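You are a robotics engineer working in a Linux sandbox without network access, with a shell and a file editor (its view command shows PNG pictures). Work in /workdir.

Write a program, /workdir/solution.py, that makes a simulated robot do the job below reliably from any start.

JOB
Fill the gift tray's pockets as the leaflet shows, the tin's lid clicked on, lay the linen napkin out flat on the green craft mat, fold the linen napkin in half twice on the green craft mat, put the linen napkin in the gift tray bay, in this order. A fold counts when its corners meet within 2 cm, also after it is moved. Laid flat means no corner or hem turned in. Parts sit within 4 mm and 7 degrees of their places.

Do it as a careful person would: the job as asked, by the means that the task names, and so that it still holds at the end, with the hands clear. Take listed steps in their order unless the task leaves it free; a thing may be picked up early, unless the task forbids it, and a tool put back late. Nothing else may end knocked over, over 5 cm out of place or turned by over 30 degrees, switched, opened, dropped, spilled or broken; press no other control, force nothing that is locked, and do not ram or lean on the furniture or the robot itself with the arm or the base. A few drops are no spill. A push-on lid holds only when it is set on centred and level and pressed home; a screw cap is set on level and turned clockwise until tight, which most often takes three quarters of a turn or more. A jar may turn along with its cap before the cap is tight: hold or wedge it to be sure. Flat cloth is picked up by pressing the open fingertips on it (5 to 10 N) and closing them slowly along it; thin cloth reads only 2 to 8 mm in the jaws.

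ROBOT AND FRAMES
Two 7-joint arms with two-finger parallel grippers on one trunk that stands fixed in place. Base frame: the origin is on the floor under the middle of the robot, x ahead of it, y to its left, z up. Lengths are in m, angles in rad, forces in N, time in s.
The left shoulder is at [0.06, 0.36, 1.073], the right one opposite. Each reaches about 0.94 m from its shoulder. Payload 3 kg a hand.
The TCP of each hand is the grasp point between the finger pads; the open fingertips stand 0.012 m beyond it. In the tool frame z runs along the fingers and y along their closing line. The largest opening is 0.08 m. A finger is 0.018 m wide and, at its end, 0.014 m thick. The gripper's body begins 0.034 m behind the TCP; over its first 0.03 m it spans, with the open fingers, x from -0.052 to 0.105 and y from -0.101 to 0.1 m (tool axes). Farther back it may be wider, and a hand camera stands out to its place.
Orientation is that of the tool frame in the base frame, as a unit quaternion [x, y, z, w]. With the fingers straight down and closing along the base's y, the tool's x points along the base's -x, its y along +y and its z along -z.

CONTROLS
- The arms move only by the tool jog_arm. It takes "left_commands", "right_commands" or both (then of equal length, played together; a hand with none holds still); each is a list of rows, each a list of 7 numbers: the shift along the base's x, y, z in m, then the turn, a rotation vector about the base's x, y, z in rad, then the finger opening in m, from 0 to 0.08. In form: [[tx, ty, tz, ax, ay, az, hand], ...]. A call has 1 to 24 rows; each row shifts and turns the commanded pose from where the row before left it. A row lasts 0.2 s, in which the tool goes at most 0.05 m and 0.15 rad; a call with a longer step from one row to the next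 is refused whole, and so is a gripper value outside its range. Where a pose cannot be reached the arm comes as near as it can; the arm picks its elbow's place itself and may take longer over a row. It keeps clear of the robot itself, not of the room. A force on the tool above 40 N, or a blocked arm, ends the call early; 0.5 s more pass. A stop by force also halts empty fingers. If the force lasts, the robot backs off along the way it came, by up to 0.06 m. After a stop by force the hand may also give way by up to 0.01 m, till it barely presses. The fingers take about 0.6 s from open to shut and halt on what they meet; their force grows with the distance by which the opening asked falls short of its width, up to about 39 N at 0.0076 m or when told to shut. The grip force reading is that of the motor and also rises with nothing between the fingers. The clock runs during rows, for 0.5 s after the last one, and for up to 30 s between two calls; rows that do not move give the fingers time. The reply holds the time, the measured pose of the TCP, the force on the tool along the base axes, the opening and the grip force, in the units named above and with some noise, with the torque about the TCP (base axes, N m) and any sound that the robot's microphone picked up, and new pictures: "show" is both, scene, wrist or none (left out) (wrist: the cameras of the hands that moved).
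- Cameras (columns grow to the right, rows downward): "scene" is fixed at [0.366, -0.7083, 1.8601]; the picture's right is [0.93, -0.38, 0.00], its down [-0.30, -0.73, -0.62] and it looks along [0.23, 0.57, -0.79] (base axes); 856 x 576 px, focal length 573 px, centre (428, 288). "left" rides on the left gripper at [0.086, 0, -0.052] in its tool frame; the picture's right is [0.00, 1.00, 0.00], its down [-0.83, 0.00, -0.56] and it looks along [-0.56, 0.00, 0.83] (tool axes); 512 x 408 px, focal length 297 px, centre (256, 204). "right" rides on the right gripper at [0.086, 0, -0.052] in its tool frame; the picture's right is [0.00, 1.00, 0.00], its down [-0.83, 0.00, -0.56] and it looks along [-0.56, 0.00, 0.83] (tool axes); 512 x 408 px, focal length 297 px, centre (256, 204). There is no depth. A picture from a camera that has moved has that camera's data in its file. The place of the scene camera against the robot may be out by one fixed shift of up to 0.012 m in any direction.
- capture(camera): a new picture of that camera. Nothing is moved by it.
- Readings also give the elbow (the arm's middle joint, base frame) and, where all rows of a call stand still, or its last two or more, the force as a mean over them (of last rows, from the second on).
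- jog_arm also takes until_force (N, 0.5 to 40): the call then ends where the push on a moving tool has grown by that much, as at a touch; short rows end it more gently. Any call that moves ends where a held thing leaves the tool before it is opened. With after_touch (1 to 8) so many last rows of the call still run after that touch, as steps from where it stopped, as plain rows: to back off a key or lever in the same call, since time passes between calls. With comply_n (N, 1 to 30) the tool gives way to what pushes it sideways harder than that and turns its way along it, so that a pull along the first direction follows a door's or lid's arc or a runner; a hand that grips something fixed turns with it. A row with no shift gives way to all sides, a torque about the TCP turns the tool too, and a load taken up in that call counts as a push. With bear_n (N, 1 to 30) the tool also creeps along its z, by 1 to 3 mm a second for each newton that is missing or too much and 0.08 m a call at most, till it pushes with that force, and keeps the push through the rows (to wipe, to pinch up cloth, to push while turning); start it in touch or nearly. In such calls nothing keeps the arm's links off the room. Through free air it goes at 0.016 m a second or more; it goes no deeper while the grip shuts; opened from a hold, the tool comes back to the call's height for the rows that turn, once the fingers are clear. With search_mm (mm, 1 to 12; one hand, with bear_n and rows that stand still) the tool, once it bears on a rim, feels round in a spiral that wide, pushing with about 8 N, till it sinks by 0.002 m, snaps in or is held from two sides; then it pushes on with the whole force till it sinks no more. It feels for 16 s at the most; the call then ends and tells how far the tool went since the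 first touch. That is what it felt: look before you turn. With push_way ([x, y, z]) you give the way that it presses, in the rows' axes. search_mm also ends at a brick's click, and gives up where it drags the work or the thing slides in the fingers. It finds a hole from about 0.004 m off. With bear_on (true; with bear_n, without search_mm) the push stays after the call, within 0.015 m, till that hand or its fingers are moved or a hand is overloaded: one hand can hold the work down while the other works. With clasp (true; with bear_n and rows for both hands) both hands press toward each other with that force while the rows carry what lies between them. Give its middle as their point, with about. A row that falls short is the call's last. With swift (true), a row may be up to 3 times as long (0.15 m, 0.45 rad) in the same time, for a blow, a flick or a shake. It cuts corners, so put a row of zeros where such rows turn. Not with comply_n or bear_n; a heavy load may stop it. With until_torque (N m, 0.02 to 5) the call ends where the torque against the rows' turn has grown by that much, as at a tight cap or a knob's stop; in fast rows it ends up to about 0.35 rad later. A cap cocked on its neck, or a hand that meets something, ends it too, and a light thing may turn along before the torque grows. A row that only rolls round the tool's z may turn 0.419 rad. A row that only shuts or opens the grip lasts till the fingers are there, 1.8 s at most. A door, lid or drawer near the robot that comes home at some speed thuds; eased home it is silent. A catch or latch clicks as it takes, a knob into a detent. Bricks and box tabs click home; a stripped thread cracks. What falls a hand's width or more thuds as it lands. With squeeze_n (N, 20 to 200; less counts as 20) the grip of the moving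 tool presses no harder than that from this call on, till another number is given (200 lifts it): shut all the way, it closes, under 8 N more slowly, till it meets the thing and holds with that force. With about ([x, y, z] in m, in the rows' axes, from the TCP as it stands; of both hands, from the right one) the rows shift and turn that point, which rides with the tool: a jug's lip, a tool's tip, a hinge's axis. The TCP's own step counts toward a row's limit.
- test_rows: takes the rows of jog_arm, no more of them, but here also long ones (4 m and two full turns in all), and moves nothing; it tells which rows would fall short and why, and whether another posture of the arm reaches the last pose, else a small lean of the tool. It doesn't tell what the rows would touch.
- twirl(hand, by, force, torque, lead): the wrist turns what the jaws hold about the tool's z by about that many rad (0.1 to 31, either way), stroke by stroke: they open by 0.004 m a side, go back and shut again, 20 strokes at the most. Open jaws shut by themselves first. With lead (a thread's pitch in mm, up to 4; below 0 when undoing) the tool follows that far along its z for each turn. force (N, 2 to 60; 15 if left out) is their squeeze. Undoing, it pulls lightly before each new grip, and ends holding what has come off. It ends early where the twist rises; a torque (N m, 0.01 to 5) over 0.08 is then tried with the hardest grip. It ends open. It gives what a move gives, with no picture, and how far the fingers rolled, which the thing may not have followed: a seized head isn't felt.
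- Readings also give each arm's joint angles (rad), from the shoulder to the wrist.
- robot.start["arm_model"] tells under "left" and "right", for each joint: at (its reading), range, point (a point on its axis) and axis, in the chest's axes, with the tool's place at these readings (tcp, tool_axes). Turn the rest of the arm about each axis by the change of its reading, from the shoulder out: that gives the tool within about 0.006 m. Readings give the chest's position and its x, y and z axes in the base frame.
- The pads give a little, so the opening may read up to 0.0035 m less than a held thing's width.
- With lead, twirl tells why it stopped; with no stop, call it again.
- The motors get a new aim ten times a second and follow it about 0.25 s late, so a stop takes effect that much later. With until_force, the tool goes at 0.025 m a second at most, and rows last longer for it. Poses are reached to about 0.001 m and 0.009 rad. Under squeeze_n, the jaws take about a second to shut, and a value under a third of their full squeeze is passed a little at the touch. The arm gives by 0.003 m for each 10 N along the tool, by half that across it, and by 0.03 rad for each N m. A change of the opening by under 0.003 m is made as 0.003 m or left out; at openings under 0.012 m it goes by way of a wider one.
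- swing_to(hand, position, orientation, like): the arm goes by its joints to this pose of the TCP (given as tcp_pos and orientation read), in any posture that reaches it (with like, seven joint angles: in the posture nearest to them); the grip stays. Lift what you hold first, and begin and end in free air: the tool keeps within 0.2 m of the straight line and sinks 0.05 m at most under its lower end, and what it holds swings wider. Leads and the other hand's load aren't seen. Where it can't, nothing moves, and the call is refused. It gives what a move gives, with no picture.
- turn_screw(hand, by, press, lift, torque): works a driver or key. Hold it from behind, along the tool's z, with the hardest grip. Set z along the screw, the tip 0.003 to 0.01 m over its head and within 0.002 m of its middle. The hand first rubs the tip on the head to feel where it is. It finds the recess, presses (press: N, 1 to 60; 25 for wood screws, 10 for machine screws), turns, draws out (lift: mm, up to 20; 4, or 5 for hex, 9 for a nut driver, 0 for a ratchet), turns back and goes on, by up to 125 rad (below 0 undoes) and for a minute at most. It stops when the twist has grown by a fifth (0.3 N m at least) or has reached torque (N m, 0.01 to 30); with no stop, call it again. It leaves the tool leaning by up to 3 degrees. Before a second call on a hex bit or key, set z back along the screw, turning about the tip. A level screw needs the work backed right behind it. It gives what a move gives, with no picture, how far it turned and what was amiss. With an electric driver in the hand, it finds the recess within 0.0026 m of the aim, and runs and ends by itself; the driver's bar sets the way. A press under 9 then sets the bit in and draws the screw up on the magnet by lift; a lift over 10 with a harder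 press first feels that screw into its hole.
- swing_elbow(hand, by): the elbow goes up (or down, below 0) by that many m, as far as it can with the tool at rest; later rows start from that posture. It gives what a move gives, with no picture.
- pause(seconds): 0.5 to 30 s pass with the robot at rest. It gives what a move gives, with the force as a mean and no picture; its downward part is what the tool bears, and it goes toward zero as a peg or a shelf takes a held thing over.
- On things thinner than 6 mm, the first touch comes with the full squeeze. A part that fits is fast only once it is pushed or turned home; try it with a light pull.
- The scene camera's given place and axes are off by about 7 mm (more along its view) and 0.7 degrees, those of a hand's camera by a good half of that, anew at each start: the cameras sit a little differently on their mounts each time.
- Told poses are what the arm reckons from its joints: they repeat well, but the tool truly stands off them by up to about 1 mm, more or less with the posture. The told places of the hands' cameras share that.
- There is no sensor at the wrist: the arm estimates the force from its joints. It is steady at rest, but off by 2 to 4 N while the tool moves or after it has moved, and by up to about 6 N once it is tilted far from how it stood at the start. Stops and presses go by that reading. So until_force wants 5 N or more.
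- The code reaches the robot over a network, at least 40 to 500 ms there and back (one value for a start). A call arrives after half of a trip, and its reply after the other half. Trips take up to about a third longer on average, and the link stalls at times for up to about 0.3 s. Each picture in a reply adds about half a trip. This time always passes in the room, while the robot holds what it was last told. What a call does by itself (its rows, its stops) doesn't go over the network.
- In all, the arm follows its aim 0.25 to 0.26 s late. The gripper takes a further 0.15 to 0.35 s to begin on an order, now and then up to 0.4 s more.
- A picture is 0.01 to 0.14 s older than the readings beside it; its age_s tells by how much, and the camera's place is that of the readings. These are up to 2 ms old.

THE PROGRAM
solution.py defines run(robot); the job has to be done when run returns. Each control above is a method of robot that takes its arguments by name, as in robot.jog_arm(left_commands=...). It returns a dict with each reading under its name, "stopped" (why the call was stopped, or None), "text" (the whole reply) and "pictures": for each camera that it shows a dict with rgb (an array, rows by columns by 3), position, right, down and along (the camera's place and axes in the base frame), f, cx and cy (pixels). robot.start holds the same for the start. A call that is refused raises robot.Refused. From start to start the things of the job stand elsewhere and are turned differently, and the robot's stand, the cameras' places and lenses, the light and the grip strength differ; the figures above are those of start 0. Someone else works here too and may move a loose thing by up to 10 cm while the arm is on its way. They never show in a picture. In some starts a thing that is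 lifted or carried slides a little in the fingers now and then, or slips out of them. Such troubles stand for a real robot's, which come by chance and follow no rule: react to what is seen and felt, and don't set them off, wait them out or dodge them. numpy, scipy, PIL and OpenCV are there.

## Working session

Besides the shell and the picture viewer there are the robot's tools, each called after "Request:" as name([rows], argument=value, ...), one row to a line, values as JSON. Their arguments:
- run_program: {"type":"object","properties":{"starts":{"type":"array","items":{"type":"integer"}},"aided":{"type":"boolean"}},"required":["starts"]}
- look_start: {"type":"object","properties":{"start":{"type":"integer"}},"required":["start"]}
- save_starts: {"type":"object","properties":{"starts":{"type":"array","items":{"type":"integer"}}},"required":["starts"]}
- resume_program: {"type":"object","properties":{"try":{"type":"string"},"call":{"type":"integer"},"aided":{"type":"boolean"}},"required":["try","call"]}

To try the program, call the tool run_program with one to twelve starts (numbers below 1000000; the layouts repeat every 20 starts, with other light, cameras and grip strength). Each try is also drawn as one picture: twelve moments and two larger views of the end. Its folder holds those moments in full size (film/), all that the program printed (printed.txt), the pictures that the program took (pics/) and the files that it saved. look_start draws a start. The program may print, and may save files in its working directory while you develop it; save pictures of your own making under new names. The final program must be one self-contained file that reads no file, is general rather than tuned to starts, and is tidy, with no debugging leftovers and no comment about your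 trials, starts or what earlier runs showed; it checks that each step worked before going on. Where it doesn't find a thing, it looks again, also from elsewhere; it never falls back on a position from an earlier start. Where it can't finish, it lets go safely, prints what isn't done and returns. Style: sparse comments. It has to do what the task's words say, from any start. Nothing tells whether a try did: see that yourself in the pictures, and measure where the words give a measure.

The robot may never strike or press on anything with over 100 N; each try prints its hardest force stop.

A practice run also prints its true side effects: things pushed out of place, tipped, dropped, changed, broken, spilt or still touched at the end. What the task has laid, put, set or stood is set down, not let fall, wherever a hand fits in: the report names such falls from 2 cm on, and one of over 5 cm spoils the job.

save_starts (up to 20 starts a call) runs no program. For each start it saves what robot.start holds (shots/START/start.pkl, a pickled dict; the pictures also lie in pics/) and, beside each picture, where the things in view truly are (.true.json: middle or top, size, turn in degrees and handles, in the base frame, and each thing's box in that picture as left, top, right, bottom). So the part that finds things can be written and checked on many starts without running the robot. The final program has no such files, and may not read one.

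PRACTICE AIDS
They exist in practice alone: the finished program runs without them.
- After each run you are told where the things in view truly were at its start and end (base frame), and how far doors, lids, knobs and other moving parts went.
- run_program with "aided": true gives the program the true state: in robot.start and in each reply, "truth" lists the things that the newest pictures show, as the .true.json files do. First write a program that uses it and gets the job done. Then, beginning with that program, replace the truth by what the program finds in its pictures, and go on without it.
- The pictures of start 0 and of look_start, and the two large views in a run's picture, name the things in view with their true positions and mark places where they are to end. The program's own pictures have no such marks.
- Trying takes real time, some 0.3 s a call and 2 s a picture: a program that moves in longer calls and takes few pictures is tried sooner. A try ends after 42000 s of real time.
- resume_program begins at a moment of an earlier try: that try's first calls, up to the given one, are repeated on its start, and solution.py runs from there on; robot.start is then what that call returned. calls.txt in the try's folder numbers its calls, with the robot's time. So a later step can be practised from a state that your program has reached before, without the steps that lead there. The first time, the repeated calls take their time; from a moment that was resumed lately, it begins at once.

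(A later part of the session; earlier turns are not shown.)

```bash
cd /workdir; cat src/see_cloth.py src/see_air.py src/dbg.py src/xlib3.py src/x23.py; cat tools.py lg.sh
```

```text
# ---------------------------------------------------------------- seeing the mat and the napkin

MAT = 0.742
SIDE = 0.335


def redness(rgb):
    light = np.log(cv2.GaussianBlur(rgb.astype(np.float32), (0, 0), 0.8) + 4)
    return light[..., 0] - light[..., 1]


def grown(mask, by):
    return cv2.dilate(mask.astype(np.uint8), cv2.getStructuringElement(cv2.MORPH_ELLIPSE, (2 * by + 1,) * 2)) > 0


def biggest(mask, weight=None):
    labels, count = ndimage.label(mask)
    if not count:
        return mask
    return labels == 1 + np.argmax(ndimage.sum(mask if weight is None else weight, labels, range(1, count + 1)))


class Frame:
    """A level rectangle: local x points away from the robot, local y to its left."""

    def __init__(self, centre, yaw, half):
        self.centre, self.yaw, self.half = np.asarray(centre, float), yaw, np.asarray(half, float)
        self.axes = np.array([heading(yaw), across(heading(yaw))])

    def local(self, xy):
        return (np.asarray(xy, float)[..., :2] - self.centre) @ self.axes.T

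    def world(self, xy):
        return self.centre + np.asarray(xy, float) @ self.axes

    def holds(self, xy, margin=0.0):
        return np.all(np.abs(self.local(xy)) <= self.half - margin, axis=-1)


def enclosing(points):
    """The smallest Frame round the points."""
    yaw = wrap(np.radians(cv2.minAreaRect(np.float32(points) * 1000)[2]), np.pi / 2)
    turned = Frame((0, 0), yaw, (0, 0))
    low, high = turned.local(points).min(0), turned.local(points).max(0)
    return Frame(turned.world((low + high) / 2), yaw, (high - low) / 2)


def green_area(views):
    chart = Chart((0.7, 0.3), np.array([0.55, 0.75]), 0.003)
    green = sum(chart.draw(v, np.float32((redness(v.rgb) < -0.17) & (v.rgb[..., 1] > 0.97 * v.rgb[..., 2])), MAT) for v in views)
    green = biggest(ndimage.binary_opening(green > 0.5, iterations=2))
    return enclosing(chart.xy[green]) if green.sum() > 1000 else None


def napkin_pixels(view, mat):
    red = redness(view.rgb)
    sure = ndimage.binary_opening(red > 0.56, iterations=1)
    if sure.sum() < 150:
        return None
    level = np.median(red[biggest(sure)])
    sure = ndimage.binary_opening(red > level - 0.17, iterations=1)
    grid = np.stack(np.meshgrid(np.arange(view.size[0]), np.arange(view.size[1])), -1)
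    over_mat = mat.holds(view.on_plane(grid, MAT), 0.012)
    mask = sure | (over_mat & (red > level - 0.55)) | (grown(sure, 2) & (red > level - 0.28))
    return ndimage.binary_fill_holes(biggest(mask, sure))


class Outline:
    """The napkin's outline on a level plane, in steps of 2 mm."""
    STEP = 0.002

    def __init__(self, view, mask, z):
        contour = max(cv2.findContours(cv2.resize(mask.astype(np.uint8), None, fx=2, fy=2, interpolation=cv2.INTER_NEAREST),
                                       cv2.RETR_EXTERNAL, cv2.CHAIN_APPROX_NONE)[0], key=len)[:, 0]
        cut = grown(view.clear < 1, 2)[contour[:, 1] // 2, contour[:, 0] // 2]
        pixels = ndimage.gaussian_filter1d((contour - 0.5) / 2, 2.0, axis=0, mode="wrap")
        points = view.on_plane(pixels, z)[:, :2]
        away = norm(points - view.pos[:2], axis=1)
        points = view.pos[:2] + (points - view.pos[:2]) * np.minimum(1, 0.9 / away)[:, None]
        path = np.r_[0, np.cumsum(norm(np.diff(points, axis=0), axis=1))]
        marks = np.arange(0, path[-1], self.STEP)
        self.points = np.stack([np.interp(marks, path, points[:, i]) for i in (0, 1)], 1)
        self.seen = np.interp(marks, path, 1.0 * (cut | (away > 0.9))) < 0.01
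        moments = cv2.moments(np.float32(self.points * 1000))
        self.area = moments["m00"] / 1e6
        self.centre = np.array([moments["m10"], moments["m01"]]) / max(moments["m00"], 1) / 1000

    def covers(self, xy):
        """Distance inside the outline."""
        return cv2.pointPolygonTest(np.float32(self.points * 1000), tuple(float(c) * 1000 for c in xy[:2]), True) / 1000

    def core(self, depth):
        """The places that lie this far inside the outline, or as far as any does."""
        places = Chart(self.centre, 0.2, 0.008).xy.reshape(-1, 2)
        depths = np.array([self.covers(xy) for xy in places])
        return places[depths >= min(depth, depths.max())]

    def flaws(self, quad):
        """How far the outline strays from the quadrangle's sides, and how far it stays from its corners."""
        dents = [cv2.pointPolygonTest(np.float32(quad * 1000), tuple(map(float, p * 1000)), True) for p in self.points]
        return np.abs(dents).max() / 1000, norm(self.points - quad[:, None], axis=2).min(1).max()

    def quadrangle(self):
        """The four corners of a roughly rectangular outline: near right, far right, far left, near left."""
        box = enclosing(self.points)
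        local, lines = box.local(self.points), []
        for axis, side in ((1, -1), (0, 1), (1, 1), (0, -1)):
            points = self.points[(np.abs(local[:, 1 - axis]) < 0.85 * box.half[1 - axis]) & (side * local[:, axis] > box.half[axis] - 0.035)]
            if len(points) < 20:
                return None
            vx, vy, x, y = cv2.fitLine(np.float32(points * 1000), cv2.DIST_L1, 0, 0.01, 0.001).ravel()
            lines.append(np.cross([x / 1000, y / 1000, 1], [vx, vy, 0]))
        crossings = np.cross(np.roll(lines, 1, 0), lines)
        return crossings[:, :2] / crossings[:, 2:]


# ---------------------------------------------------------------- seeing the napkin hang

PINK = np.array([1.0, -1.5, 0.5])


class Screen:
    """A view redrawn on an upright plane that faces the camera; columns run to the right, rows downward."""
    STEP = 0.001

    def __init__(self, view, top, depth):
        self.view, self.top = view, np.asarray(top, float)
        self.way = bearing(self.top - view.pos)
        self.axes = np.array([at(-across(heading(self.way)), 0), -UP])
        self.half = int(0.15 / self.STEP)
        cells = np.stack(np.meshgrid(np.arange(2 * self.half + 1), np.arange(depth / self.STEP)), -1)
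        pixels = view.project(self.world(cells))
        self.light, self.clear = view.sample(view.light, pixels), view.sample(view.clear, pixels) > 0.99
        red = cv2.GaussianBlur(np.float32(self.light @ PINK), (0, 0), 1.2) - np.quantile(view.light[:200] @ PINK, 0.35)
        sure = biggest(ndimage.binary_opening(self.clear & (red > 0.33), iterations=2))
        faint = ndimage.binary_opening(red > 0.08) & ~grown(sure, 4)
        self.cloth = biggest(self.clear & grown(sure, 60) & ((red > 0.16) | faint | ((red > 0.08) & (red > 0.45 * ndimage.maximum_filter(red, 5)))), sure)

    def world(self, cells):
        return self.top + (np.asarray(cells, float) - [self.half, 0]) * self.STEP @ self.axes

    def cell(self, point):
        ray, normal = point - self.view.pos, at(heading(self.way), 0)
        point = self.view.pos + ray * ((self.top - self.view.pos) @ normal) / (ray @ normal)
        return self.axes @ (point - self.top) / self.STEP + [self.half, 0]

    def lowest(self):
        """The lowest point of the cloth and the cloth's width 2.5 cm above it, or None."""
        rows, columns = np.nonzero(self.cloth)
        if len(rows) < 400:
            return None
        tip = np.array([columns[rows >= rows.max() - 1].mean(), rows.max()])
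        return self.world(tip), self.STEP * np.sum((rows == rows.max() - 25) & (np.abs(columns - tip[0]) < 50))

    def hems(self):
        """The lower edges of the hanging layers, as cells from left to right: they are lit above and shaded or empty below."""
        body = ndimage.binary_fill_holes(ndimage.binary_closing(np.pad(self.cloth, 4, "edge"), iterations=3)[4:-4, 4:-4])
        inside = ndimage.distance_transform_edt(body)
        down, right = np.where(inside > 2.5, np.gradient(cv2.GaussianBlur(self.light[..., 0], (0, 0), 1.1)),
                               np.gradient(cv2.GaussianBlur(np.float32(body), (0, 0), 1.3) / 2))
        edge = (-down > 0.022) & (-down > 0.75 * np.abs(right)) & (down == ndimage.minimum_filter1d(down, 5, 0)) & ~grown(~self.clear, 3)
        labels, count = ndimage.label(grown(edge, 2))
        hems = []
        for label in range(1, count + 1):
            rows, columns = np.nonzero(edge & (labels == label))
            if np.ptp(columns) >= 9 and -down[rows, columns].min() > 0.045:
                hems.append(np.array([[c, rows[columns == c].min()] for c in np.unique(columns)], float))
        return hems, inside * self.STEP

    def flaps(self):
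        """Corners at which a lower edge begins, the likeliest first: place, direction of the edge, depth in the outline."""
        hems, inside = self.hems()
        found = []
        for hem in hems:
            top = int(np.argmin(ndimage.gaussian_filter1d(hem[:, 1], 2, mode="nearest")))
            runs = [hem, hem[::-1]]
            if min(hem[0, 1], hem[-1, 1]) > hem[top, 1] + 4 and 9 < top < len(hem) - 10:
                runs = [hem[top:], hem[top::-1]]
            for run in runs:
                near = run[norm(run - run[0], axis=1) < 26]
                way = unit([1, np.polyfit(*near[len(near) // 6:].T, 1)[0]]) * np.sign(run[-1, 0] - run[0, 0]) if len(near) > 6 else -UP[1:]
                if way[1] > -0.2:
                    tip = run[0] - way
                    found.append((self.world(tip), way @ self.axes, inside[int(run[0, 1]), int(run[0, 0])]))
        return sorted(found, key=lambda f: -f[0][2] - min(f[2], 0.008))


def crossing(screens, points):
    """The point nearest to the rays through points on the screens, and the worst miss."""
    rays = [(s.view.pos, np.eye(3) - np.outer(*[unit(p - s.view.pos)] * 2)) for s, p in zip(screens, points)]
    point = np.linalg.solve(sum(m for _, m in rays), sum(m @ eye for eye, m in rays))
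    return point, max(norm(m @ (point - eye)) for eye, m in rays)


def hanging_tip(screens):
    """The lowest tip of the cloth and the bearing along which it lies, or None."""
    found = [(s, *low) for s in screens if (low := s.lowest())]
    if len(found) < 2:
        return None
    tip, _ = crossing([f[0] for f in found], [f[1] for f in found])
    tip[2] = min(s.view.pos[2] + (p - s.view.pos)[2] * norm((tip - s.view.pos)[:2]) / norm((p - s.view.pos)[:2]) for s, p, _ in found)
    ways, widths = np.array([(bearing(tip - s.view.pos), width) for s, _, width in found]).T
    log("widths", widths * 1000)  #DBG
    planes = np.radians(np.arange(0, 180, 5))
    shown = np.hypot(np.abs(np.sin(ways - planes[:, None])), 0.2)
    size = np.clip(shown @ widths / np.sum(shown ** 2, 1), 0.042, 0.062)
    return tip, planes[np.argmin(norm(shown * size[:, None] - widths, axis=1))]


def outer_corner(screens):
    """The corner of the outermost flap, the way its lower hem runs and the side on which that lies, or None."""
    best, found = -np.inf, None
    for picks in itertools.product(*[s.flaps()[:3] + [None] for s in screens]):
        used = [(s, *pick) for s, pick in zip(screens, picks) if pick]
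        sides = {np.sign(hem @ s.axes[0]) for s, _, hem, _ in used}
        if len(used) < 2 or len(sides) > 1 or max(u[3] for u in used) < 0.004:
            continue
        tip, miss = crossing([u[0] for u in used], [u[1] for u in used])
        score = tip[2] + 0.012 * len(used) - 3 * miss
        if miss < 0.001 * len(used) and norm((tip - screens[0].top)[:2]) < 0.13 and score > best:
            normals = np.array([unit(np.cross(p - s.view.pos, hem)) for s, p, hem, _ in used])
            hems = np.array([at(heading(a) * np.cos(d), -np.sin(d)) for a in np.radians(np.arange(0, 360, 4)) for d in np.radians(np.arange(-8, 41, 2))])
            hems = hems[np.all([hems @ s.axes[0] * (hem @ s.axes[0]) > 0 for s, _, hem, _ in used], 0)]
            best, found = score, (tip, hems[np.argmin(norm(hems @ normals.T, axis=1))], sides.pop())
            log("corner", len(used), round(miss * 1000, 1), tip, np.degrees(bearing(found[1])).round(), found[2], [u[3] for u in used])  #DBG
    return found


# ---------------------------------------------------------------- development only
import time, json, traceback
np.set_printoptions(precision=4, suppress=True, linewidth=200)
_T0 = time.time()
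_LOG = open('log.txt', 'w')
_PICS = open('pics.jsonl', 'w')
TRUTH = {}
TAG = ['']
def log(*a):
    print(*a, file=_LOG); _LOG.flush()
def tag(s):
    TAG[0] = s; log('##', s)
def _truth(reply):
    for t in reply.get('truth', []) or []:
        TRUTH[t['name']] = t
def dbg_init(rig):
    _truth(rig.robot.start); rig.ncall = 0
    if 'left_tcp_pos' not in rig.state:
        rig.call('pause', seconds=0.5)
    for h in HANDS:
        rig.grip[h] = 0.0 if rig.state[h + '_finger_force'] > 3 else min(OPEN, rig.width(h))
def dbg_call(rig, control, arguments, reply):
    rig.ncall += 1
    _truth(reply)
    for c, p in (reply.get('pictures') or {}).items():
        n = [t for t in reply.get('truth', []) or [] if t['name'] == 'linen napkin']
        print(json.dumps(dict(call=rig.ncall, cam=c, tag=TAG[0], truth=reply.get('truth'), mount=list(rig.mount.get(c, np.zeros(6))),
              state={k: v for k, v in rig.state.items() if k.startswith(c + '_')})), file=_PICS); _PICS.flush()
        log(f"{rig.ncall} pic {c}", *([n[0]["own_corners"], n[0]["lies_open"], n[0]["top_z"]] if n and TAG[0] not in NAMES and TAG[0] != "prep" else []))
    if 't' in reply:
        hs = [h for h in HANDS if h + '_commands' in arguments or arguments.get('hand') == h] or HANDS
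        opts = {k: v for k, v in arguments.items() if not k.endswith('_commands')}
        extra = [l for l in reply['text'].splitlines() if not l.startswith(('t:', 'left_', 'right_', 'chest', 'left joints allow', 'right joints allow'))]
        log(f"{rig.ncall} t{reply['t']:.1f} w{time.time() - _T0:.0f} {control[:3]}", opts or '',
            *[f"{h[0].upper()} {reply[h + '_tcp_pos']} F{reply[h + '_contact_force']} g{reply[h + '_grip_width']} {reply[h + '_finger_force']}N q{[round(x, 2) for x in reply[h + '_joint angles']]}" for h in hs], *extra)
def own(rig=None):
    return np.array(TRUTH['linen napkin']['own_corners'])
KEYS={0: [0.5045, 0.2239, 1.0019, 0.4455, -0.7401, 1.0078], 1: [0.4825, 0.0552, 1.001, 0.4407, -0.2865, 1.0281], 2: [0.5672, 0.1374, 1.0884, 0.4096, -0.3438, 1.0205], 3: [0.5424, 0.433, 1.0233, 0.4055, -0.0625, 1.0859], 4: [0.6522, 0.1412, 1.0043, 0.4503, -0.3028, 1.0163], 5: [0.5143, 0.1981, 1.0829, 0.4838, -0.2006, 1.0265], 6: [0.608, 0.1616, 1.0622, 0.5004, -0.2942, 0.9942], 7: [0.4968, 0.1637, 1.0355, 0.5921, -0.22, 1.0062], 8: [0.6512, 0.2378, 1.0629, 0.5819, -0.2793, 0.9965], 9: [0.6437, 0.1803, 1.0487, 0.4988, -0.2137, 0.9944], 10: [0.4718, 0.2329, 0.9857, 0.5518, -0.1617, 1.0091], 11: [0.4782, 0.2186, 1.0223, 0.5694, -0.2033, 0.9887], 12: [0.5613, 0.2581, 1.0586, 0.5896, -0.2763, 1.0504], 13: [0.5546, 0.3562, 0.9852, 0.6297, -0.1465, 0.9944], 14: [0.568, 0.2035, 1.0897, 0.6045, -0.2814, 0.995], 15: [0.6053, 0.1941, 1.0828, 0.4809, -0.2229, 1.0728], 16: [0.6344, 0.2862, 1.0479, 0.4961, -0.2771, 1.0092], 17: [0.5786, 0.2273, 1.0855, 0.5713, -0.245, 1.069], 18: [0.602, 0.3055, 1.054, 0.5494, -0.2562, 1.0914], 19: [0.4819, 0.0565, 1.0174, 0.5727, -0.3296, 1.0744]}
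def which(robot):
    v = np.array(robot.start['left_tcp_pos'] + robot.start['right_tcp_pos'])
    return min(KEYS, key=lambda k: np.abs(v - KEYS[k]).sum())
NAMES=dict(tin='candle tin',cup='votive cup',lid='tin lid',candle='votive candle',matchbox='matchbox',vial='sealed scent vial')
def dbg_part(what, part, pose):
    t = TRUTH.get(NAMES[part.name])
    if t is None or pose is None: return log(what, part.name, pose, t and t['centre'])
    c = placed(pose, [[0, 0, part.height / 2]])[0]
    log(what, part.name, 'err', ((c - t['centre']) * 1000).round(1), 'true', t['centre'], t['foot_top_z'], 'tilt', t['tilt'], '' if part.round else round(float(np.degrees(wrap(pose[5] - np.radians(t['yaw']), np.pi))), 1))
import os
V = dict(depth=0.016, depthB=0.017, open=0.075, open2=0.03, swaps=3, rounds=3, b1=0.06, b2=0.06, in1=0.016, in2=0.016, inner=0.035, diag=0.47, t='corner', lift=0.795, over=0.0, wall=2100, fill=False)
RUN = int(os.path.basename(os.getcwd())[:3]) if os.path.basename(os.getcwd())[:3].isdigit() else 0
ORDER = [3, 13, 0, 10, 8, 5, 1, 9, 14, 4, 11, 6]
def aided(f):
    return lambda *a: f(*a) if 'linen napkin' in TRUTH else None
@aided
def status():
    print('=%.2f' % TRUTH['linen napkin']['lies_open'], end=' ')
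@aided
def dbg_gaps(n=6):
    c = own(); d = sorted((1000 * norm(c[i] - c[j]), i, j) for i in range(4) for j in range(i))[:n]
    log('GAPS', TAG[0], (c - c.mean(0)).ravel() * 1000, TRUTH['linen napkin']['top_z'])
    print(TAG[0], [int(x[0]) for x in d[-2:]], 'h%d' % (1000 * (TRUTH['linen napkin']['top_z'] - MAT)), end=' ')
@aided
def dbg_tip(rig, holder, found):
    c = own(); log('TIP', holder, 'hang', np.sort(rig.pos(holder)[2] - c[:, 2]) * 1000, found and ((found[0] - c[np.argmin(c[:, 2])]) * 1000).round(), found and np.degrees(found[1]))
@aided
def dbg_take(rig, hand, way):
    d = 1000 * norm(own() - rig.pos(hand), axis=1).min(); log('TAKE', hand, np.degrees(way).round(), rig.width(hand), d)
    print('%s%d/%d' % (hand[0] if TAG[0] != 'B' else 'B', 1e4 * rig.width(hand), d), end=' ')
@aided
def dbg_corner(rig, yaw, found):
    c = own(); c = c[np.argsort(-c[:, 2])]; p = rig.pos('left')
    log('CORNER yaw', np.degrees(yaw).round(), 'B', ((c[1] - p) * 1000).round(), 'D', ((c[2] - p) * 1000).round(), found and ('err', ((found[0] - c[1]) * 1000).round().tolist(), round(np.degrees(bearing(found[1]))), int(found[2])))
    print('.' if found else '?', end='')
def setup(robot, M):
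    rig = Rig(robot); M = np.array(M)
    nap = Napkin(rig, Frame(M + [-0.12, -0.48], 0, (0.113, 0.152))); nap.mat = Frame(M, 0, (0.265, 0.29))
    nap.place = Frame([max(M[0] - 0.253, 0.335), M[1] - 0.278], 0, (0, 0)); nap.spot = np.array([0.48, np.clip(M[1] - 0.2, 0.12, 0.17)])
    return rig, nap
def guarded(f):
    def run(robot):
        try: f(robot)
        except Trouble as e: log('TROUBLE', e); print('END', TAG[0], str(e)[:80])
        except Exception: log(traceback.format_exc()); print(traceback.format_exc()[-400:])
    return run
def begin(robot, fill=False):
    rig = Rig(robot); packer = Packer(rig); tag('prep'); packer.prepare()
    if fill: packer.fill(); print('filled', end=' ')
    nap = Napkin(rig, packer.tray); tag('mat'); nap.park(); nap.find_mat()
    return rig, nap
def worst(n):
    c = own(); return sorted(norm(c[i] - c[j]) for i in range(4) for j in range(i))[n - 1]
def logquad(shape):
    q = shape.quadrangle()
    if q is None: raise Trouble('out of shape')
    log('QUAD', TAG[0], norm(q - np.roll(q, 1, 0), axis=1), 'flaws', np.array(shape.flaws(q)), 'area %.3f' % (shape.area / SIDE ** 2), q.mean(0))
    return shape
def transfer(nap, shape):
    way = -unit(nap.tray.axes.sum(0)) if V['t'] != 'edge' else -nap.tray.axes[1]
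    shape = nap.line_up(shape, way); dbg_gaps(); logquad(shape)
    shape = nap.stow(shape, way); dbg_gaps(); logquad(shape); log('bay', nap.tray.world(BAY))
    return shape
def folds(nap, shape):
    shape = nap.first_fold(shape); dbg_gaps(2); logquad(shape)
    shape = nap.turn_strip(shape); dbg_gaps(2); logquad(shape)
    shape = nap.second_fold(shape); dbg_gaps(); logquad(shape)
    return transfer(nap, shape)
VAR = {k: dict(t=['corner', 'pleat', 'corner', 'edge'][i % 4], inner=[0.03, 0.04][(i // 2) % 2], b2=[0.05, 0.07, 0.06][i % 3], fill=i % 2 == 0) for i, k in enumerate(ORDER)}
@guarded
def run(robot):
    V.update(VAR[which(robot)]); log(V); rig, nap = begin(robot, V['fill'])
    tag('o'); shape = nap.flatten(nap.survey(nap.tray.world([0.21, 0.065])), True); print('@%d' % rig.ncall, V['t'], end=' ')
    folds(nap, shape)
import json,glob,os,sys,pickle,cv2,numpy as np
from mont import mont
np.set_printoptions(precision=4,suppress=True,linewidth=200)
def loadpic(png):
    p=json.load(open(png[:-4]+'.json')); p['rgb']=cv2.imread(png)[:,:,::-1].copy(); p['file']=png; return p
def pics(run):
    files=sorted([f for f in glob.glob(run+'/pics/*.png') if not os.path.basename(f).startswith('000_')],key=lambda f:int(os.path.basename(f).split('_')[0]))
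    meta=[json.loads(l) for l in open(run+'/pics.jsonl')] if os.path.exists(run+'/pics.jsonl') else []
    files=files[len(files)-len(meta):] if meta else files
    return [dict(m,file=f) for f,m in zip(files,meta)]
def load(mods):
    g={}
    src=''.join(open(f'/workdir/src/{m}.py').read() for m in mods)
    g.update(log=lambda *a:None,tag=lambda s:None,dump=lambda *a,**k:None)
    exec(compile(src,'src','exec'),g); return g
def sheet(runs,tags,out,cols=None,scale=0.5,cams=('left','right')):
    F=[];L=[]
    for r in runs:
        for p in pics(r):
            if p['cam'] in cams and (tags is None or any(p['tag']==t or (t.endswith('*') and p['tag'].startswith(t[:-1])) for t in tags)):
                F.append(p['file']);L.append(f"{r.split('start')[-1]} {p['tag']} #{p['call']}{p['cam'][0]}")
    mont(F,out,cols or 6,scale,L)
if __name__=='__main__':
    runs=sorted(sum([glob.glob('runs/'+x) for x in sys.argv[1].split(',')],[]),key=lambda r:(r.split('_')[0],int(''.join(c for c in r.split('start')[-1].split('_')[0] if c.isdigit()) or 0)))
    sheet(runs,None if sys.argv[2]=='all' else sys.argv[2].split(','),'v/a.png',int(sys.argv[3]),float(sys.argv[4]))
#!/bin/bash
sed -E 's/ q\[[^]]*\]//g; s/\{.seconds.: 0.5\}//; s/stops so far: [0-9]+, the hardest at [0-9]+ N//; s/hand out of reach, approached as far as the arm can/OOR/; s/ w[0-9]+ jog//' "$@" | cut -c1-${W:-200}
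```

```bash
cd /workdir; cat src/see_tray.py src/tray.py
```

```text
# ---------------------------------------------------------------- seeing the tray and its parts

RIM = 0.768
FLOOR = 0.752
TRAY = np.array([0.113, 0.152])
BAY = np.array([0.0, 0.037])
ROW = -0.1113
DARK, TEAL, PURPLE, RED = np.array([(-1, -1, -1), (-3, 1.5, 1.5), (0, -3, 3), (3, -3, 0)]) / 3
LEVEL = np.array([0.02, 0.02, 0, 0, 0, 0.2])
LOOSE = np.array([0.004, 0.004, 0.004, 0.03, 0.03, 0.05])


def ring(radius, z, xy=(0, 0)):
    return np.array([at(xy + radius * heading(a), z) for a in np.arange(48) * np.pi / 24])


def oblong(half, z, xy=(0, 0)):
    return np.array([at(xy + np.multiply(half, s), z) for s in ((1, 1), (-1, 1), (-1, -1), (1, -1))])


def attitude(pose):
    """A pose is the place of a thing's foot, its tilt about x and y, and its yaw."""
    return Rot.from_rotvec([pose[3], pose[4], 0]) * Rot.from_rotvec([0, 0, pose[5]])


def pose_of(foot, rot):
    axis = rot.apply(UP)
    tilt = unit(np.cross(UP, axis)) * np.arccos(np.clip(axis[2], -1, 1))
    return np.r_[foot, tilt[:2], (Rot.from_rotvec(-tilt) * rot).as_rotvec()[2]]


def placed(pose, points):
    return attitude(pose).apply(points) + pose[:3]


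class Contour:
    """One level ring, or the silhouette of several. Its inside has more of the colour than its outside."""

    def __init__(self, colour, *rings, bevel=0.0, count=48):
        self.colour, self.points = np.float32(colour), np.vstack(rings)
        self.solid, self.bevel, self.count = len(rings) > 1, bevel, count

    def trace(self, view, pose):
        loop = self.points
        if self.solid:
            loop = loop[cv2.convexHull(np.float32(view.project(placed(pose, loop))), returnPoints=False).ravel()]
        loop = np.vstack([loop, loop[:1]])
        path = np.r_[0, np.cumsum(norm(np.diff(loop, axis=0), axis=1))]
        marks = (np.arange(self.count) + 0.5) / self.count * path[-1]
        return [np.stack([np.interp(marks + d, path, c) for c in loop.T], 1) for d in (0, 1e-4)]

    def seek(self, view, pose, span):
        """Points of the contour, its normals there, the edges found along these, and how many points are in view."""
        points, ahead = self.trace(view, pose)
        pixels = view.project(placed(pose, points))
        along = view.project(placed(pose, ahead)) - pixels
        along /= np.maximum(norm(along, axis=1, keepdims=True), 1e-9)
        normal = along[:, ::-1] * [1, -1]
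        outer = view.project(placed(pose, points + 0.01 * (points - self.points.mean(0)))) - pixels
        normal *= np.sign(np.sum(normal * outer, 1, keepdims=True))
        sunk = points + self.bevel * (np.cross(UP, ahead - points) / 1e-4 - 1.25 * UP)
        twin = np.minimum(np.sum((view.project(placed(pose, sunk)) - pixels) * normal, 1, keepdims=True), 0)
        offsets = np.arange(-span, span + 0.1, 0.25)

        def shade(shift):
            places = pixels[:, None] + (offsets + shift)[..., None] * normal[:, None]
            return sum(view.sample(view.light, places + k * along[:, None]) for k in (-1.5, 0, 1.5)) @ self.colour / 3

        step = sum(np.sqrt(np.maximum(shade(shift - 0.7) - shade(shift + 0.7), 0)) for shift in (0, twin)) / 2
        best = np.argmax(step * (1 - 0.15 * (offsets / span) ** 2), axis=1)
        in_view = view.sample(view.clear, pixels[None])[0] > 0.99
        found = in_view & (step[np.arange(self.count), best] > 0.24) & (np.abs(offsets[best]) < span)
        return points[found], normal[found], (pixels + offsets[best, None] * normal)[found], in_view.sum()


def fit(contours, views, pose, slack, spans=(8, 5, 3, 2), mount=None):
    """Moves the pose, and the camera's mount if one is given, till the contours lie on edges. Also tells the share that does."""
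    slack = np.r_[slack, np.repeat([0.003, 0.005], 3) * (mount is not None)]
    first, free = np.r_[pose, np.zeros(6)], np.flatnonzero(slack)
    x = np.r_[pose, np.zeros(6) if mount is None else mount]

    def misses(x):
        if mount is not None:
            for view in views:
                view.correct(x[6:])
        return np.concatenate([np.sum((v.project(placed(x, p)) - edges) * n, 1) for v, p, n, edges, _ in marks if len(p)])

    for span in spans:
        marks = [(view, *contour.seek(view, x, span)) for view in views for contour in contours]
        if sum(len(m[1]) for m in marks) < 10:
            return x, 0.0
        for width in (span / 2, span / 4, 0.5):
            miss = misses(x)
            slopes = np.stack([(misses(x + 1e-3 * slack * (np.arange(12) == i)) - miss) / 1e-3 for i in free], 1)
            weighted = slopes.T / (width ** 2 + miss ** 2)
            x[free] -= slack[free] * np.linalg.solve(weighted @ slopes + np.eye(len(free)), weighted @ miss + (x - first)[free] / slack[free])
    expected = max(sum(m[4] for m in marks), 0.45 * sum(c.count for c in contours))
    allowed = max(1.0, 0.0006 * views[0].f / norm(views[0].pos - x[:3]))
    return x, float(np.sum(np.abs(misses(x)) < allowed) / expected)


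def tints(light):
    return np.stack([light[..., 0] - light[..., 1], light[..., 1] - light[..., 2], light.mean(-1)], -1)


def wooden(view, wood):
    return np.float32(np.all(np.abs(tints(view.light) - wood) < [0.1, 0.11, 0.8], axis=-1))


class Part:
    """Size and looks of a part; heights count from its foot, tints from the bench's wood."""

    def __init__(self, name, half, height, contours, patch, tint, spread, pocket, clear, squeeze=200):
        self.name, self.half, self.height, self.contours = name, np.broadcast_to(half, 2), height, contours
        self.patch, self.tint, self.spread = patch, np.array(tint), np.array(spread)
        self.pocket, self.clear, self.squeeze = np.array([pocket, ROW]), clear, squeeze
        self.round = np.ndim(half) == 0

    def outline(self, z):
        return ring(self.half[0], z)[::3] if self.round else np.vstack([oblong(self.half * [k, 1], z) for k in (1, 0.35)])

    def fit(self, views, pose, slack=LEVEL, spans=(8, 5, 3, 2)):
        x, share = fit(self.contours, views, pose, np.r_[slack[:5], slack[5] * (not self.round)], spans)
        return x[:6], share

    def likeness(self, view, wood):
        return np.float32(np.exp(-np.sum(((tints(view.light) - wood - self.tint) / self.spread) ** 2, -1))) * view.clear

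    def candidates(self, view, wood, zone):
        """The places in the zone where the picture shows most of this part's patch of colour."""
        inner, outer, z = self.patch
        chart = Chart(zone.centre, np.abs(zone.axes).T @ zone.half + 0.05, 0.002)
        radii = chart.step * np.hypot(*np.mgrid[-22:23, -22:23])
        patch, round_it = (inner <= radii) & (radii <= outer), np.abs(radii - max(outer, self.half[0]) - 0.008) < 0.004
        like = chart.draw(view, self.likeness(view, wood), BENCH + z)
        like = like if self.round else ndimage.grey_closing(like, 8)
        score = cv2.filter2D(like, -1, patch / patch.sum() - 0.5 * round_it / round_it.sum())
        score -= 0.4 * cv2.dilate(cv2.blur(like, (4, 4)), np.uint8(round_it))
        score *= cv2.filter2D(chart.draw(view, wooden(view, wood), BENCH + z), -1, round_it / round_it.sum())
        peaks = (score == ndimage.maximum_filter(score, 13)) & (score > 0.03) & zone.holds(chart.xy)
        return sorted(zip(score[peaks], map(tuple, chart.xy[peaks])), reverse=True)[:5]

    def locate(self, views, wood, zone, taken=()):
        """The pose of the part upright on the bench, or None."""
        best, found = 0.0, None
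        for view in views:
            for score, xy in self.candidates(view, wood, zone):
                for yaw in [0.0] if self.round else np.arange(6) * np.pi / 6:
                    pose, share = self.fit([view], [*xy, BENCH, 0, 0, yaw])
                    if share > 0.6 and all(norm(pose[:2] - other[:2]) > 0.02 for other in taken):
                        if len(views) > 1:
                            pose, share = self.fit(views, pose, LEVEL, (3, 2))
                        if share > 0.6 and share + 0.3 * score > best:
                            best, found = share + 0.3 * score, pose
        return found


TIN = Part("tin", 0.026, 0.04, [Contour(TEAL, ring(0.0234, 0.04))],
           (0, 0.022, 0.039), (-0.68, -0.32, -0.25), (0.25, 0.15, 0.7), 0.012, 0.019)
CUP = Part("cup", 0.0265, 0.034, [Contour((0, 0, 1), ring(0.0266, 0.0337)), Contour(DARK, ring(0.0222, 0.033))],
           (0.022, 0.026, 0.034), (-0.12, -0.2, 0.3), (0.14, 0.14, 0.35), 0.0798, 0.0185)
LID = Part("lid", 0.0285, 0.012, [Contour(TEAL, ring(0.0281, 0), ring(0.0282, 0.0116))],
           (0, 0.027, 0.01), (-0.95, -0.3, -0.27), (0.25, 0.15, 0.7), 0.012, 0.002)
CANDLE = Part("candle", 0.022, 0.05, [Contour(PURPLE, ring(0.0193, 0), ring(0.0221, 0.0457))],
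              (0, 0.02, 0.04), (0.12, -0.77, 0), (0.25, 0.3, 0.9), 0.0798, 0.032)
MATCHBOX = Part("matchbox", (0.0265, 0.0075), 0.036, [Contour(RED, oblong((0.0263, 0.0073), 0), oblong((0.0263, 0.0073), 0.0356))],
                (0, 0.02, 0.022), (0.95, -0.12, -0.6), (0.5, 0.25, 0.9), -0.0906, 0.02, 20)
VIAL = Part("vial", 0.0135, 0.062, [Contour((-1, 0, 0), ring(0.0084, 0.047), ring(0.0085, 0.0615), count=36),
                                    Contour((0, -0.5, -0.5), ring(0.013, 0.034), ring(0.0128, 0.04), count=24)],
            (0, 0.008, 0.06), (-0.12, -0.26, -0.95), (0.22, 0.17, 0.45), -0.0477, 0.022)
PARTS = TIN, CUP, LID, CANDLE, MATCHBOX, VIAL
POCKETS = [Contour(DARK, oblong((0.1063, 0.1086), 0, BAY), count=96),
           Contour(DARK, oblong((0.0104, 0.0292), 0, MATCHBOX.pocket), bevel=0.002, count=32),
           Contour(DARK, ring(0.0163, 0, VIAL.pocket), bevel=0.002, count=24),
           Contour(DARK, ring(0.0287, 0, TIN.pocket), bevel=0.002, count=36),
           Contour(DARK, ring(0.0292, 0, CUP.pocket), bevel=0.002, count=36)]


def locate_tray(view):
    """The pose of the tray's rim, or None."""
    chart = Chart(view.on_plane(view.centre, RIM), 0.5, 0.004)
    seen = chart.draw(view, view.clear, RIM)
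    brown = chart.draw(view, np.clip(tints(view.light)[..., 0], 0.15, 0.42) - 0.28, RIM) * seen
    patch, guesses = Chart((0, 0), 0.22, chart.step), []
    for yaw in np.radians(np.arange(-90, 90, 5)):
        box = Frame((0, 0), yaw, TRAY)
        inside, round_it = box.holds(patch.xy), box.holds(patch.xy, -0.02) & ~box.holds(patch.xy)
        score = cv2.filter2D(brown, -1, inside / inside.sum() - round_it / round_it.sum(), borderType=cv2.BORDER_CONSTANT)
        guesses.append((score.max(), *chart.xy.reshape(-1, 2)[score.argmax()], yaw))
    fits = [fit(POCKETS, [view], [x, y, RIM, 0, 0, yaw + turn], LEVEL, (10, 7, 5, 3, 2))
            for _, x, y, yaw in sorted(guesses)[-3:] for turn in (0, np.pi)]
    pose, share = max(fits, key=lambda f: f[1])
    return pose[:6] if share > 0.6 else None


# ---------------------------------------------------------------- filling the tray

CRUISE = 0.815
SEATS = {TIN: (None, RIM, FLOOR), CUP: (None, RIM, FLOOR), MATCHBOX: (None, RIM, FLOOR), VIAL: (None, RIM, FLOOR),
         LID: (TIN, FLOOR + 0.04, FLOOR + 0.031), CANDLE: (CUP, FLOOR + 0.034, FLOOR + 0.005)}


def clearance(points, pos, rot, opening):
    """How far the tops of standing things are from the gripper's fingers and body."""
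    x, y, z = rot.inv().apply(points - pos).T
    y = np.abs(y)
    boxes = [(np.abs(x) - 0.011, y - opening / 2 - 0.014 - 0.3 * np.clip(0.005 - z, 0, 0.04), z - TIPS),
             (np.abs(x) - 0.036, y - 0.101, z + 0.034), (np.abs(x - 0.0265) - 0.0785, y - 0.05, z + 0.034)]
    return min((norm(np.maximum(b, 0), axis=0) + np.minimum(np.max(b, axis=0), 0)).min() for b in map(np.array, boxes))


class Packer:
    """The right hand's work on the tray."""

    def __init__(self, rig):
        self.rig, self.rim, self.wood = rig, None, None
        self.loose, self.seated, self.clutter, self.source = {}, {}, np.zeros((0, 3)), None

    @property
    def tray(self):
        return Frame(self.rim[:2], self.rim[5], TRAY)

    # ------------------------------------------------------------ looking

    def view_at(self, hand, pos, yaw, lean=None):
        rig = self.rig
        while lean is not None and not 0.24 < stretch(hand, pos, upright(yaw, lean)) < 0.68:
            pos = pos + at(heading(radial(hand, pos)), 0) * (0.01 if stretch(hand, pos, upright(yaw, lean)) < 0.4 else -0.01)
        rig.travel(*rig.route(hand, pos, yaw, lean))
        return rig.look(hand)

    def view_down(self, hand, xy, height):
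        lean = np.radians(-25)
        return self.view_at(hand, viewpoint(at(xy, BENCH + height), 0.0, lean), 0.0, lean)

    def find_tray(self):
        before = [] if self.rim is None else [(self.rim[:2], 0.45)]
        for xy, height in before + [((0.48, -0.18), 0.54), ((0.5, 0.05), 0.54), ((0.5, -0.42), 0.54), ((0.6, -0.1), 0.45)]:
            view = self.view_down("right", xy, height)
            rim = locate_tray(view)
            if rim is not None:
                self.rim = rim
                return view
        raise Trouble("the tray was not found")

    def calibrate(self, hand, views, slack):
        """Finds how the camera really sits on the hand, from views of the tray from several sides."""
        x, share = fit(POCKETS, views, self.rim, slack, (12, 8, 5, 3, 2, 2), np.zeros(6))
        log("calibrated", hand, x, share)  #DBG
        if share < 0.7:
            raise Trouble(f"the {hand} camera's views of the tray do not agree")
        self.rig.mount[hand] = x[6:]
        return x[:6]

    def prepare(self):
        rig = self.rig
        rig.go("left", [0.45, 0.5, 1.05])
        views = [self.find_tray()]
        for x, turn in ((0.08, 1.4), (0.03, 0.0), (0.0, -1.1)):
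            xy = self.tray.world([x, ROW])
            views.append(self.view_at("right", at(xy, 0.9), radial("right", xy) + turn))
        overviews = self.overviews()
        self.rim = self.calibrate("right", views + overviews, LEVEL)
        self.take_stock(overviews)
        rig.travel(*rig.route("right", at(self.tray.world([0.03, -0.4]), 0.95), 0.0))
        xy = self.tray.world([0.05, 0.03])
        self.calibrate("left", [self.view_at("left", at(xy, 0.92), radial("left", xy) + turn) for turn in (0.8, -0.9)]
                       + [self.view_down("left", self.tray.world([0, 0.1]), 0.42)], np.zeros(6))
        rig.travel(*rig.route("left", at(self.tray.world([0.1, 0.55]), 1.1), 0.0))

    def overviews(self):
        return [self.view_down("right", self.tray.world(xy), 0.36) for xy in ([0.09, -0.17], [0.0, -0.3])]

    def take_stock(self, views):
        """Notes where the loose parts stand and what else could be in the hand's way."""
        tray, view = self.tray, views[0]
        chart = Chart(tray.world([0.03, -0.26]), 0.09, 0.004)
        self.wood = np.median(tints(chart.draw(view, view.light, BENCH)).reshape(-1, 3), 0)
        self.loose = {}
        for part in sorted(set(PARTS) - set(self.seated), key=(LID, TIN, CANDLE, MATCHBOX, CUP, VIAL).index):
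            pose = part.locate(views, self.wood, Frame(tray.world([0.04, -0.2]), tray.yaw, (0.22, 0.24)), self.others(part).values())
            dbg_part("stock", part, pose)  #DBG
            if pose is not None:
                self.loose[part] = pose
        chart, points = Chart(tray.world([0.08, -0.25]), 0.36, 0.01), []
        for view in views:
            tint = tints(chart.draw(view, view.light, BENCH + 0.03)) - self.wood
            red_or_blue = (tint[..., 0] > 0.36) | ((tint[..., 0] < -0.3) & (tint[..., 1] < -0.38))
            xy = chart.xy[ndimage.binary_opening(red_or_blue & (chart.draw(view, view.clear, BENCH + 0.03) > 0.99))]
            points += [at(p, BENCH + 0.06) for p in xy if not tray.holds(p) and all(norm(p - o[:2]) > 0.05 for o in self.loose.values())]
        strip = np.array([[at(tray.world([x, y]), BENCH) for y in np.arange(-0.3, -0.09, 0.01)] for x in np.arange(0.15, 0.36, 0.005)])
        bench = views[0].sample(wooden(views[0], self.wood), views[0].project(strip)).mean(1)
        edge = strip[np.flatnonzero(np.r_[1, bench] > 0.4).max().clip(0, len(strip) - 1), 0]
        log("leaflet", edge, "clutter", len(points))  #DBG
        points += [edge + at(np.array([0.5 * z, y]) @ tray.axes, z) for y in np.arange(-0.12, 0.32, 0.02) for z in np.arange(0.02, 0.2, 0.02)]
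        self.clutter = np.array(points)

    def others(self, part):
        return {p: pose for p, pose in (self.loose | self.seated).items() if p is not part}

    def check_tray(self, view):
        contours = [c for c, part in zip(POCKETS, (None, MATCHBOX, VIAL, TIN, CUP)) if part not in self.seated]
        rim, share = fit(contours, [view], self.rim, [0.002, 0.002, 0, 0, 0, 0.01], (6, 4, 2))
        log("tray", (rim[:6] - self.rim)[[0, 1, 5]] * 1000, round(share, 2))  #DBG
        if share < 0.18:
            raise Trouble("the tray has moved")

    def refind_tray(self):
        """Follows the tray, and what sits in it, if it has been moved."""
        rim, before = self.rim, self.tray
        self.find_tray()
        log("refound", (self.rim - rim)[[0, 1, 5]] * 1000)  #DBG
        if norm(self.rim[:2] - rim[:2]) < 0.003 and abs(wrap(self.rim[5] - rim[5])) < 0.025:
            self.rim = rim
        for pose in self.seated.values():
            pose[:2] = self.tray.world(before.local(pose))

    # ------------------------------------------------------------ moves

    def move(self, *stations, **options):
        stopped = self.rig.travel(*stations, **options)
        if stopped:
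            raise Trouble(f"a move ended early: {stopped}")

    def strain(self, pos, yaw, lean, opening, obstacles):
        """How unsuitable a pose of the hand is."""
        rot = upright(yaw, lean)
        reach = [stretch("right", at(pos, z), rot) for z in (pos[2], 0.86)]
        if wrist_room("right", pos, yaw) < 0.25 or min(reach) < 0.188 or max(reach) > 0.692:
            return 1e4
        return ((max(0.018 - clearance(obstacles, pos, rot, opening), 0) / 0.005) ** 2 + (max(0.25 - min(reach), 0) / 0.03) ** 2
                + ((yaw - radial("right", pos)) / 1.6) ** 2 + (lean / 0.25) ** 2)

    def plan(self, part, pose, goal):
        """The hand's height over the part's foot, its lean, its yaws at both places and the width that it grips."""
        obstacles = np.vstack([self.clutter] + [placed(o, p.outline(p.height)) for p, o in self.others(part).items()])
        rim = [at(self.tray.world(TRAY * s), RIM) for t in np.linspace(-1, 1, 25) for s in ((t, -1), (1, t), (-1, t))]
        yaws = np.radians(np.arange(-180, 271, 15 if part.round else 90))
        options = []
        for lean in np.radians([0, -10, 10, -20, 20, -28]):
            above = part.clear + TIPS * np.cos(lean) + 0.009 * abs(np.sin(lean))
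            for side in (0,) if part.round else (0, 1):
                width, chosen = 2 * part.half[1 - side], []
                for place, gap, near in ((pose, 0.02, np.vstack([obstacles, rim])), (goal, 0.008, obstacles)):
                    turns = yaws if part.round else yaws[side::2] + wrap(place[5], np.pi)
                    chosen.append(min((self.strain(place[:3] + UP * above, yaw, lean, width + gap, near), yaw) for yaw in turns))
                options.append((chosen[0][0] + chosen[1][0] + side, above, lean, chosen[0][1], chosen[1][1], width))
        log("plan", part.name, np.array(min(options)))  #DBG
        if min(options)[0] >= 1e4:
            raise Trouble(f"the {part.name} is out of reach")
        return min(options)[1:]

    def carry(self, pos, yaw, lean, grip=None):
        """Goes over the standing things, swinging wide of the shoulder."""
        rig = self.rig
        start, yaw0 = rig.pos("right"), rig.yaw("right")
        tilt = (upright(yaw0, lean).inv() * rig.rot("right")).as_rotvec()
        stations = []
        for t in np.arange(1, 7) / 6:
            place, turn = start + t * (pos - start), yaw0 + t * (yaw - yaw0)
            rot = upright(turn, lean) * Rot.from_rotvec(tilt * (1 - t))
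            while t < 1 and stretch("right", place, rot) < 0.22:
                place = place + at(heading(radial("right", place)), 0) * 0.01
            stations.append({"right": (place, rot, grip)})
        self.move(*stations, pace=0.035)

    def in_hand(self, part, view, near):
        """The part's pose in the hand's own axes, as the view shows it."""
        pos, rot = self.rig.pos("right"), self.rig.rot("right")
        pose, share = part.fit([view], pose_of(pos + rot.apply(near[0]), rot * near[1]), LOOSE, (16, 10, 5, 3, 3))
        log("in hand", part.name, share, np.degrees(pose[3:6]))  #DBG
        dbg_part("hand", part, pose)  #DBG
        if share < 0.45:
            raise Trouble(f"the {part.name} is not between the fingers")
        return self.to_hand(pose)

    def to_hand(self, pose):
        back = self.rig.rot("right").inv()
        return back.apply(pose[:3] - self.rig.pos("right")), back * attitude(pose)

    def goal(self, part):
        base, _, floor = SEATS[part]
        xy = self.tray.world(part.pocket) if base is None else self.seated[base][:2]
        return np.r_[xy, floor, 0, 0, self.rim[5] + SQUARE]

    def take(self, part):
        rig, known = self.rig, self.loose[part]
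        above, lean, yaw, yaw_there, width = self.plan(part, known, self.goal(part))
        self.carry(at(known, max(CRUISE + 0.03, BENCH + above + 0.07)), yaw, lean, min(width + 0.022, OPEN))
        pose, share = part.fit([rig.look("right")], known, LEVEL, (14, 8, 4, 2))
        log("refind", part.name, share)  #DBG
        dbg_part("near", part, pose)  #DBG
        if share < 0.6:
            raise Trouble(f"the {part.name} has moved")
        rot = upright(yaw + pose[5] - known[5], lean)
        self.move({"right": (at(pose, BENCH + part.height + 0.025), rot)})
        self.move({"right": (at(pose, BENCH + above),)}, until_force=9)
        if abs(self.in_hand(part, rig.look("right"), self.to_hand(pose))[0][1]) > 0.005:
            raise Trouble(f"the {part.name} has moved")
        self.move({"right": (None, None, 0.0)}, squeeze_n=part.squeeze)
        self.source = rig.pos("right"), rig.yaw("right"), lean
        if abs(rig.width("right") - width) > 0.005:
            raise Trouble(f"the {part.name} was not gripped")
        foot, turn = self.to_hand(pose)
        held = foot * [1, 0, 1], turn
        shown = self.in_hand(part, rig.look("right"), held)
        self.move({"right": (at(pose, CRUISE + above),)}, pace=0.025)
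        self.carry(at(self.goal(part), CRUISE + above), yaw_there, lean)
        return held, shown

    def slid(self, part, view, held, shown):
        """The hold as it is now: the one that was taken, changed by what the view shows to have changed."""
        now = self.in_hand(part, view, shown)
        middle = UP * part.height / 2
        shift, turn = now[0] + now[1].apply(middle) - shown[0] - shown[1].apply(middle), now[1] * shown[1].inv()
        log("slid", shift * 1000, np.degrees(turn.as_rotvec()))  #DBG
        shift = shift if norm(shift) > 0.003 else np.zeros(3)
        turned = turn * held[1] if turn.magnitude() > 0.08 else held[1]
        return held[0] + held[1].apply(middle) + shift - turned.apply(middle), turned

    def aim(self, part, held, z):
        """The hand's pose that has the held part upright over its place, with its foot at z."""
        rot, goal = self.rig.rot("right"), self.goal(part)
        pose = pose_of(np.zeros(3), rot * held[1])
        rot = Rot.from_rotvec([0, 0, 0 if part.round else wrap(goal[5] - pose[5], np.pi)]) * Rot.from_rotvec(at(-pose[3:5], 0)) * rot
        return at(goal, z) - rot.apply(held[0]), rot

    def sink(self, part, taken, shown):
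        """Lowers the part into its place; where it lands on the edge, it tries beside that."""
        rig, (_, mouth, floor) = self.rig, SEATS[part]
        view = rig.look("right")
        self.check_tray(view)
        self.move({"right": self.aim(part, self.slid(part, view, taken, shown), mouth + 0.008)}, pace=0.02)
        for aside in (0, 0.003, -0.003, 0, 0.006, -0.006):
            held = self.slid(part, rig.look("right"), taken, shown)
            pos, rot = self.aim(part, held, mouth + 0.003)
            self.move({"right": (pos + at(heading(rig.yaw("right")) * aside, 0), rot)}, pace=0.02)
            rig.travel({"right": (rig.aim["right"][0] - UP * (mouth - floor + 0.009),)}, pace=0.004, until_force=12)
            foot = rig.pos("right") + rig.rot("right").apply(held[0])
            log("landed", aside, (foot - self.goal(part)[:3]) * 1000)  #DBG
            if foot[2] < floor + 0.008:
                return
            print("~" + part.name, end=" ")  #DBG
            self.move({"right": (rig.pos("right") + UP * (mouth + 0.008 - foot[2]),)}, pace=0.01)
        raise Trouble(f"the {part.name} does not go into its place")

    def let_go(self):
        rig = self.rig
        rig.go("right", grip=max(rig.width("right") + 0.012, 0.03))
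        rig.travel({"right": (at(rig.pos("right"), 0.88),)}, pace=0.025)
        self.source = None

    def put(self, part, taken, shown):
        rig = self.rig
        self.sink(part, taken, shown)
        if part is LID:
            rig.travel({"right": (rig.pos("right") - UP * 0.02,)}, pace=0.002, until_force=25)
        self.let_go()
        pose, share = part.fit([rig.look("right")], self.goal(part), [0.003, 0.003, 0, 0, 0, 0.1])
        log("seated", part.name, round(share, 2), (pose - self.goal(part))[[0, 1, 5]] * 1000)  #DBG
        dbg_part("seated", part, pose)  #DBG
        if share < 0.25:
            raise Trouble(f"the {part.name} is not in its place")
        self.seated[part] = pose
        del self.loose[part]

    def click_lid(self):
        """Presses the lid with the shut fingertips till it is heard or felt to be home."""
        rig, pose = self.rig, self.seated[TIN]
        for force, aside in ((32, 0), (39, 0), (36, 0.014), (36, -0.014)):
            xy = pose[:2] + aside * heading(rig.yaw("right"))
            rig.travel({"right": (at(xy, 0.83), upright(rig.yaw("right")), 0.0)}, {"right": (at(xy, 0.817),)})
            rig.travel({"right": (at(xy, 0.785),)}, pace=0.002, until_force=force)
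            height = rig.pos("right")[2] - TIPS - SEATS[LID][2] - LID.height
            log("pressed", height, rig.heard)  #DBG
            rig.travel({"right": (at(xy, 0.86),)})
            if "snap" in rig.heard or (force > 32 and not aside and abs(height) < 0.001):
                return
        raise Trouble("the lid does not click on")

    def set_back(self):
        """Returns what the fingers still hold to where it was taken."""
        rig = self.rig
        if self.source is not None and rig.width("right") > 0.005:
            pos, yaw, lean = self.source
            if norm(rig.pos("right") - pos) > 0.004:
                rig.go("right", at(rig.pos("right"), pos[2] - BENCH + CRUISE))
                self.carry(pos + UP * (CRUISE - BENCH), yaw, lean)
                rig.go("right", pos + UP * 0.02)
                rig.travel({"right": (pos - UP * 0.002,)}, pace=0.005, until_force=9)
        self.let_go()
        rig.go("right", grip=OPEN)

    def fill(self):
        for part in PARTS:
            for _ in range(6):
                tag(part.name)  #DBG
                try:
                    if part not in self.loose:
                        raise Trouble(f"the {part.name} was not found")
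                    self.put(part, *self.take(part))
                    break
                except Trouble as trouble:
                    log("TROUBLE", trouble); print("!", part.name, str(trouble)[-70:-45] if "early" in str(trouble) else str(trouble)[-14:], end="; ")  #DBG
                    self.rig.look("right")  #DBG
                    self.set_back()
                    self.refind_tray()
                    self.take_stock(self.overviews())
            else:
                raise Trouble(f"the {part.name} could not be put in its place")
            if part is LID:
                self.click_lid()
```

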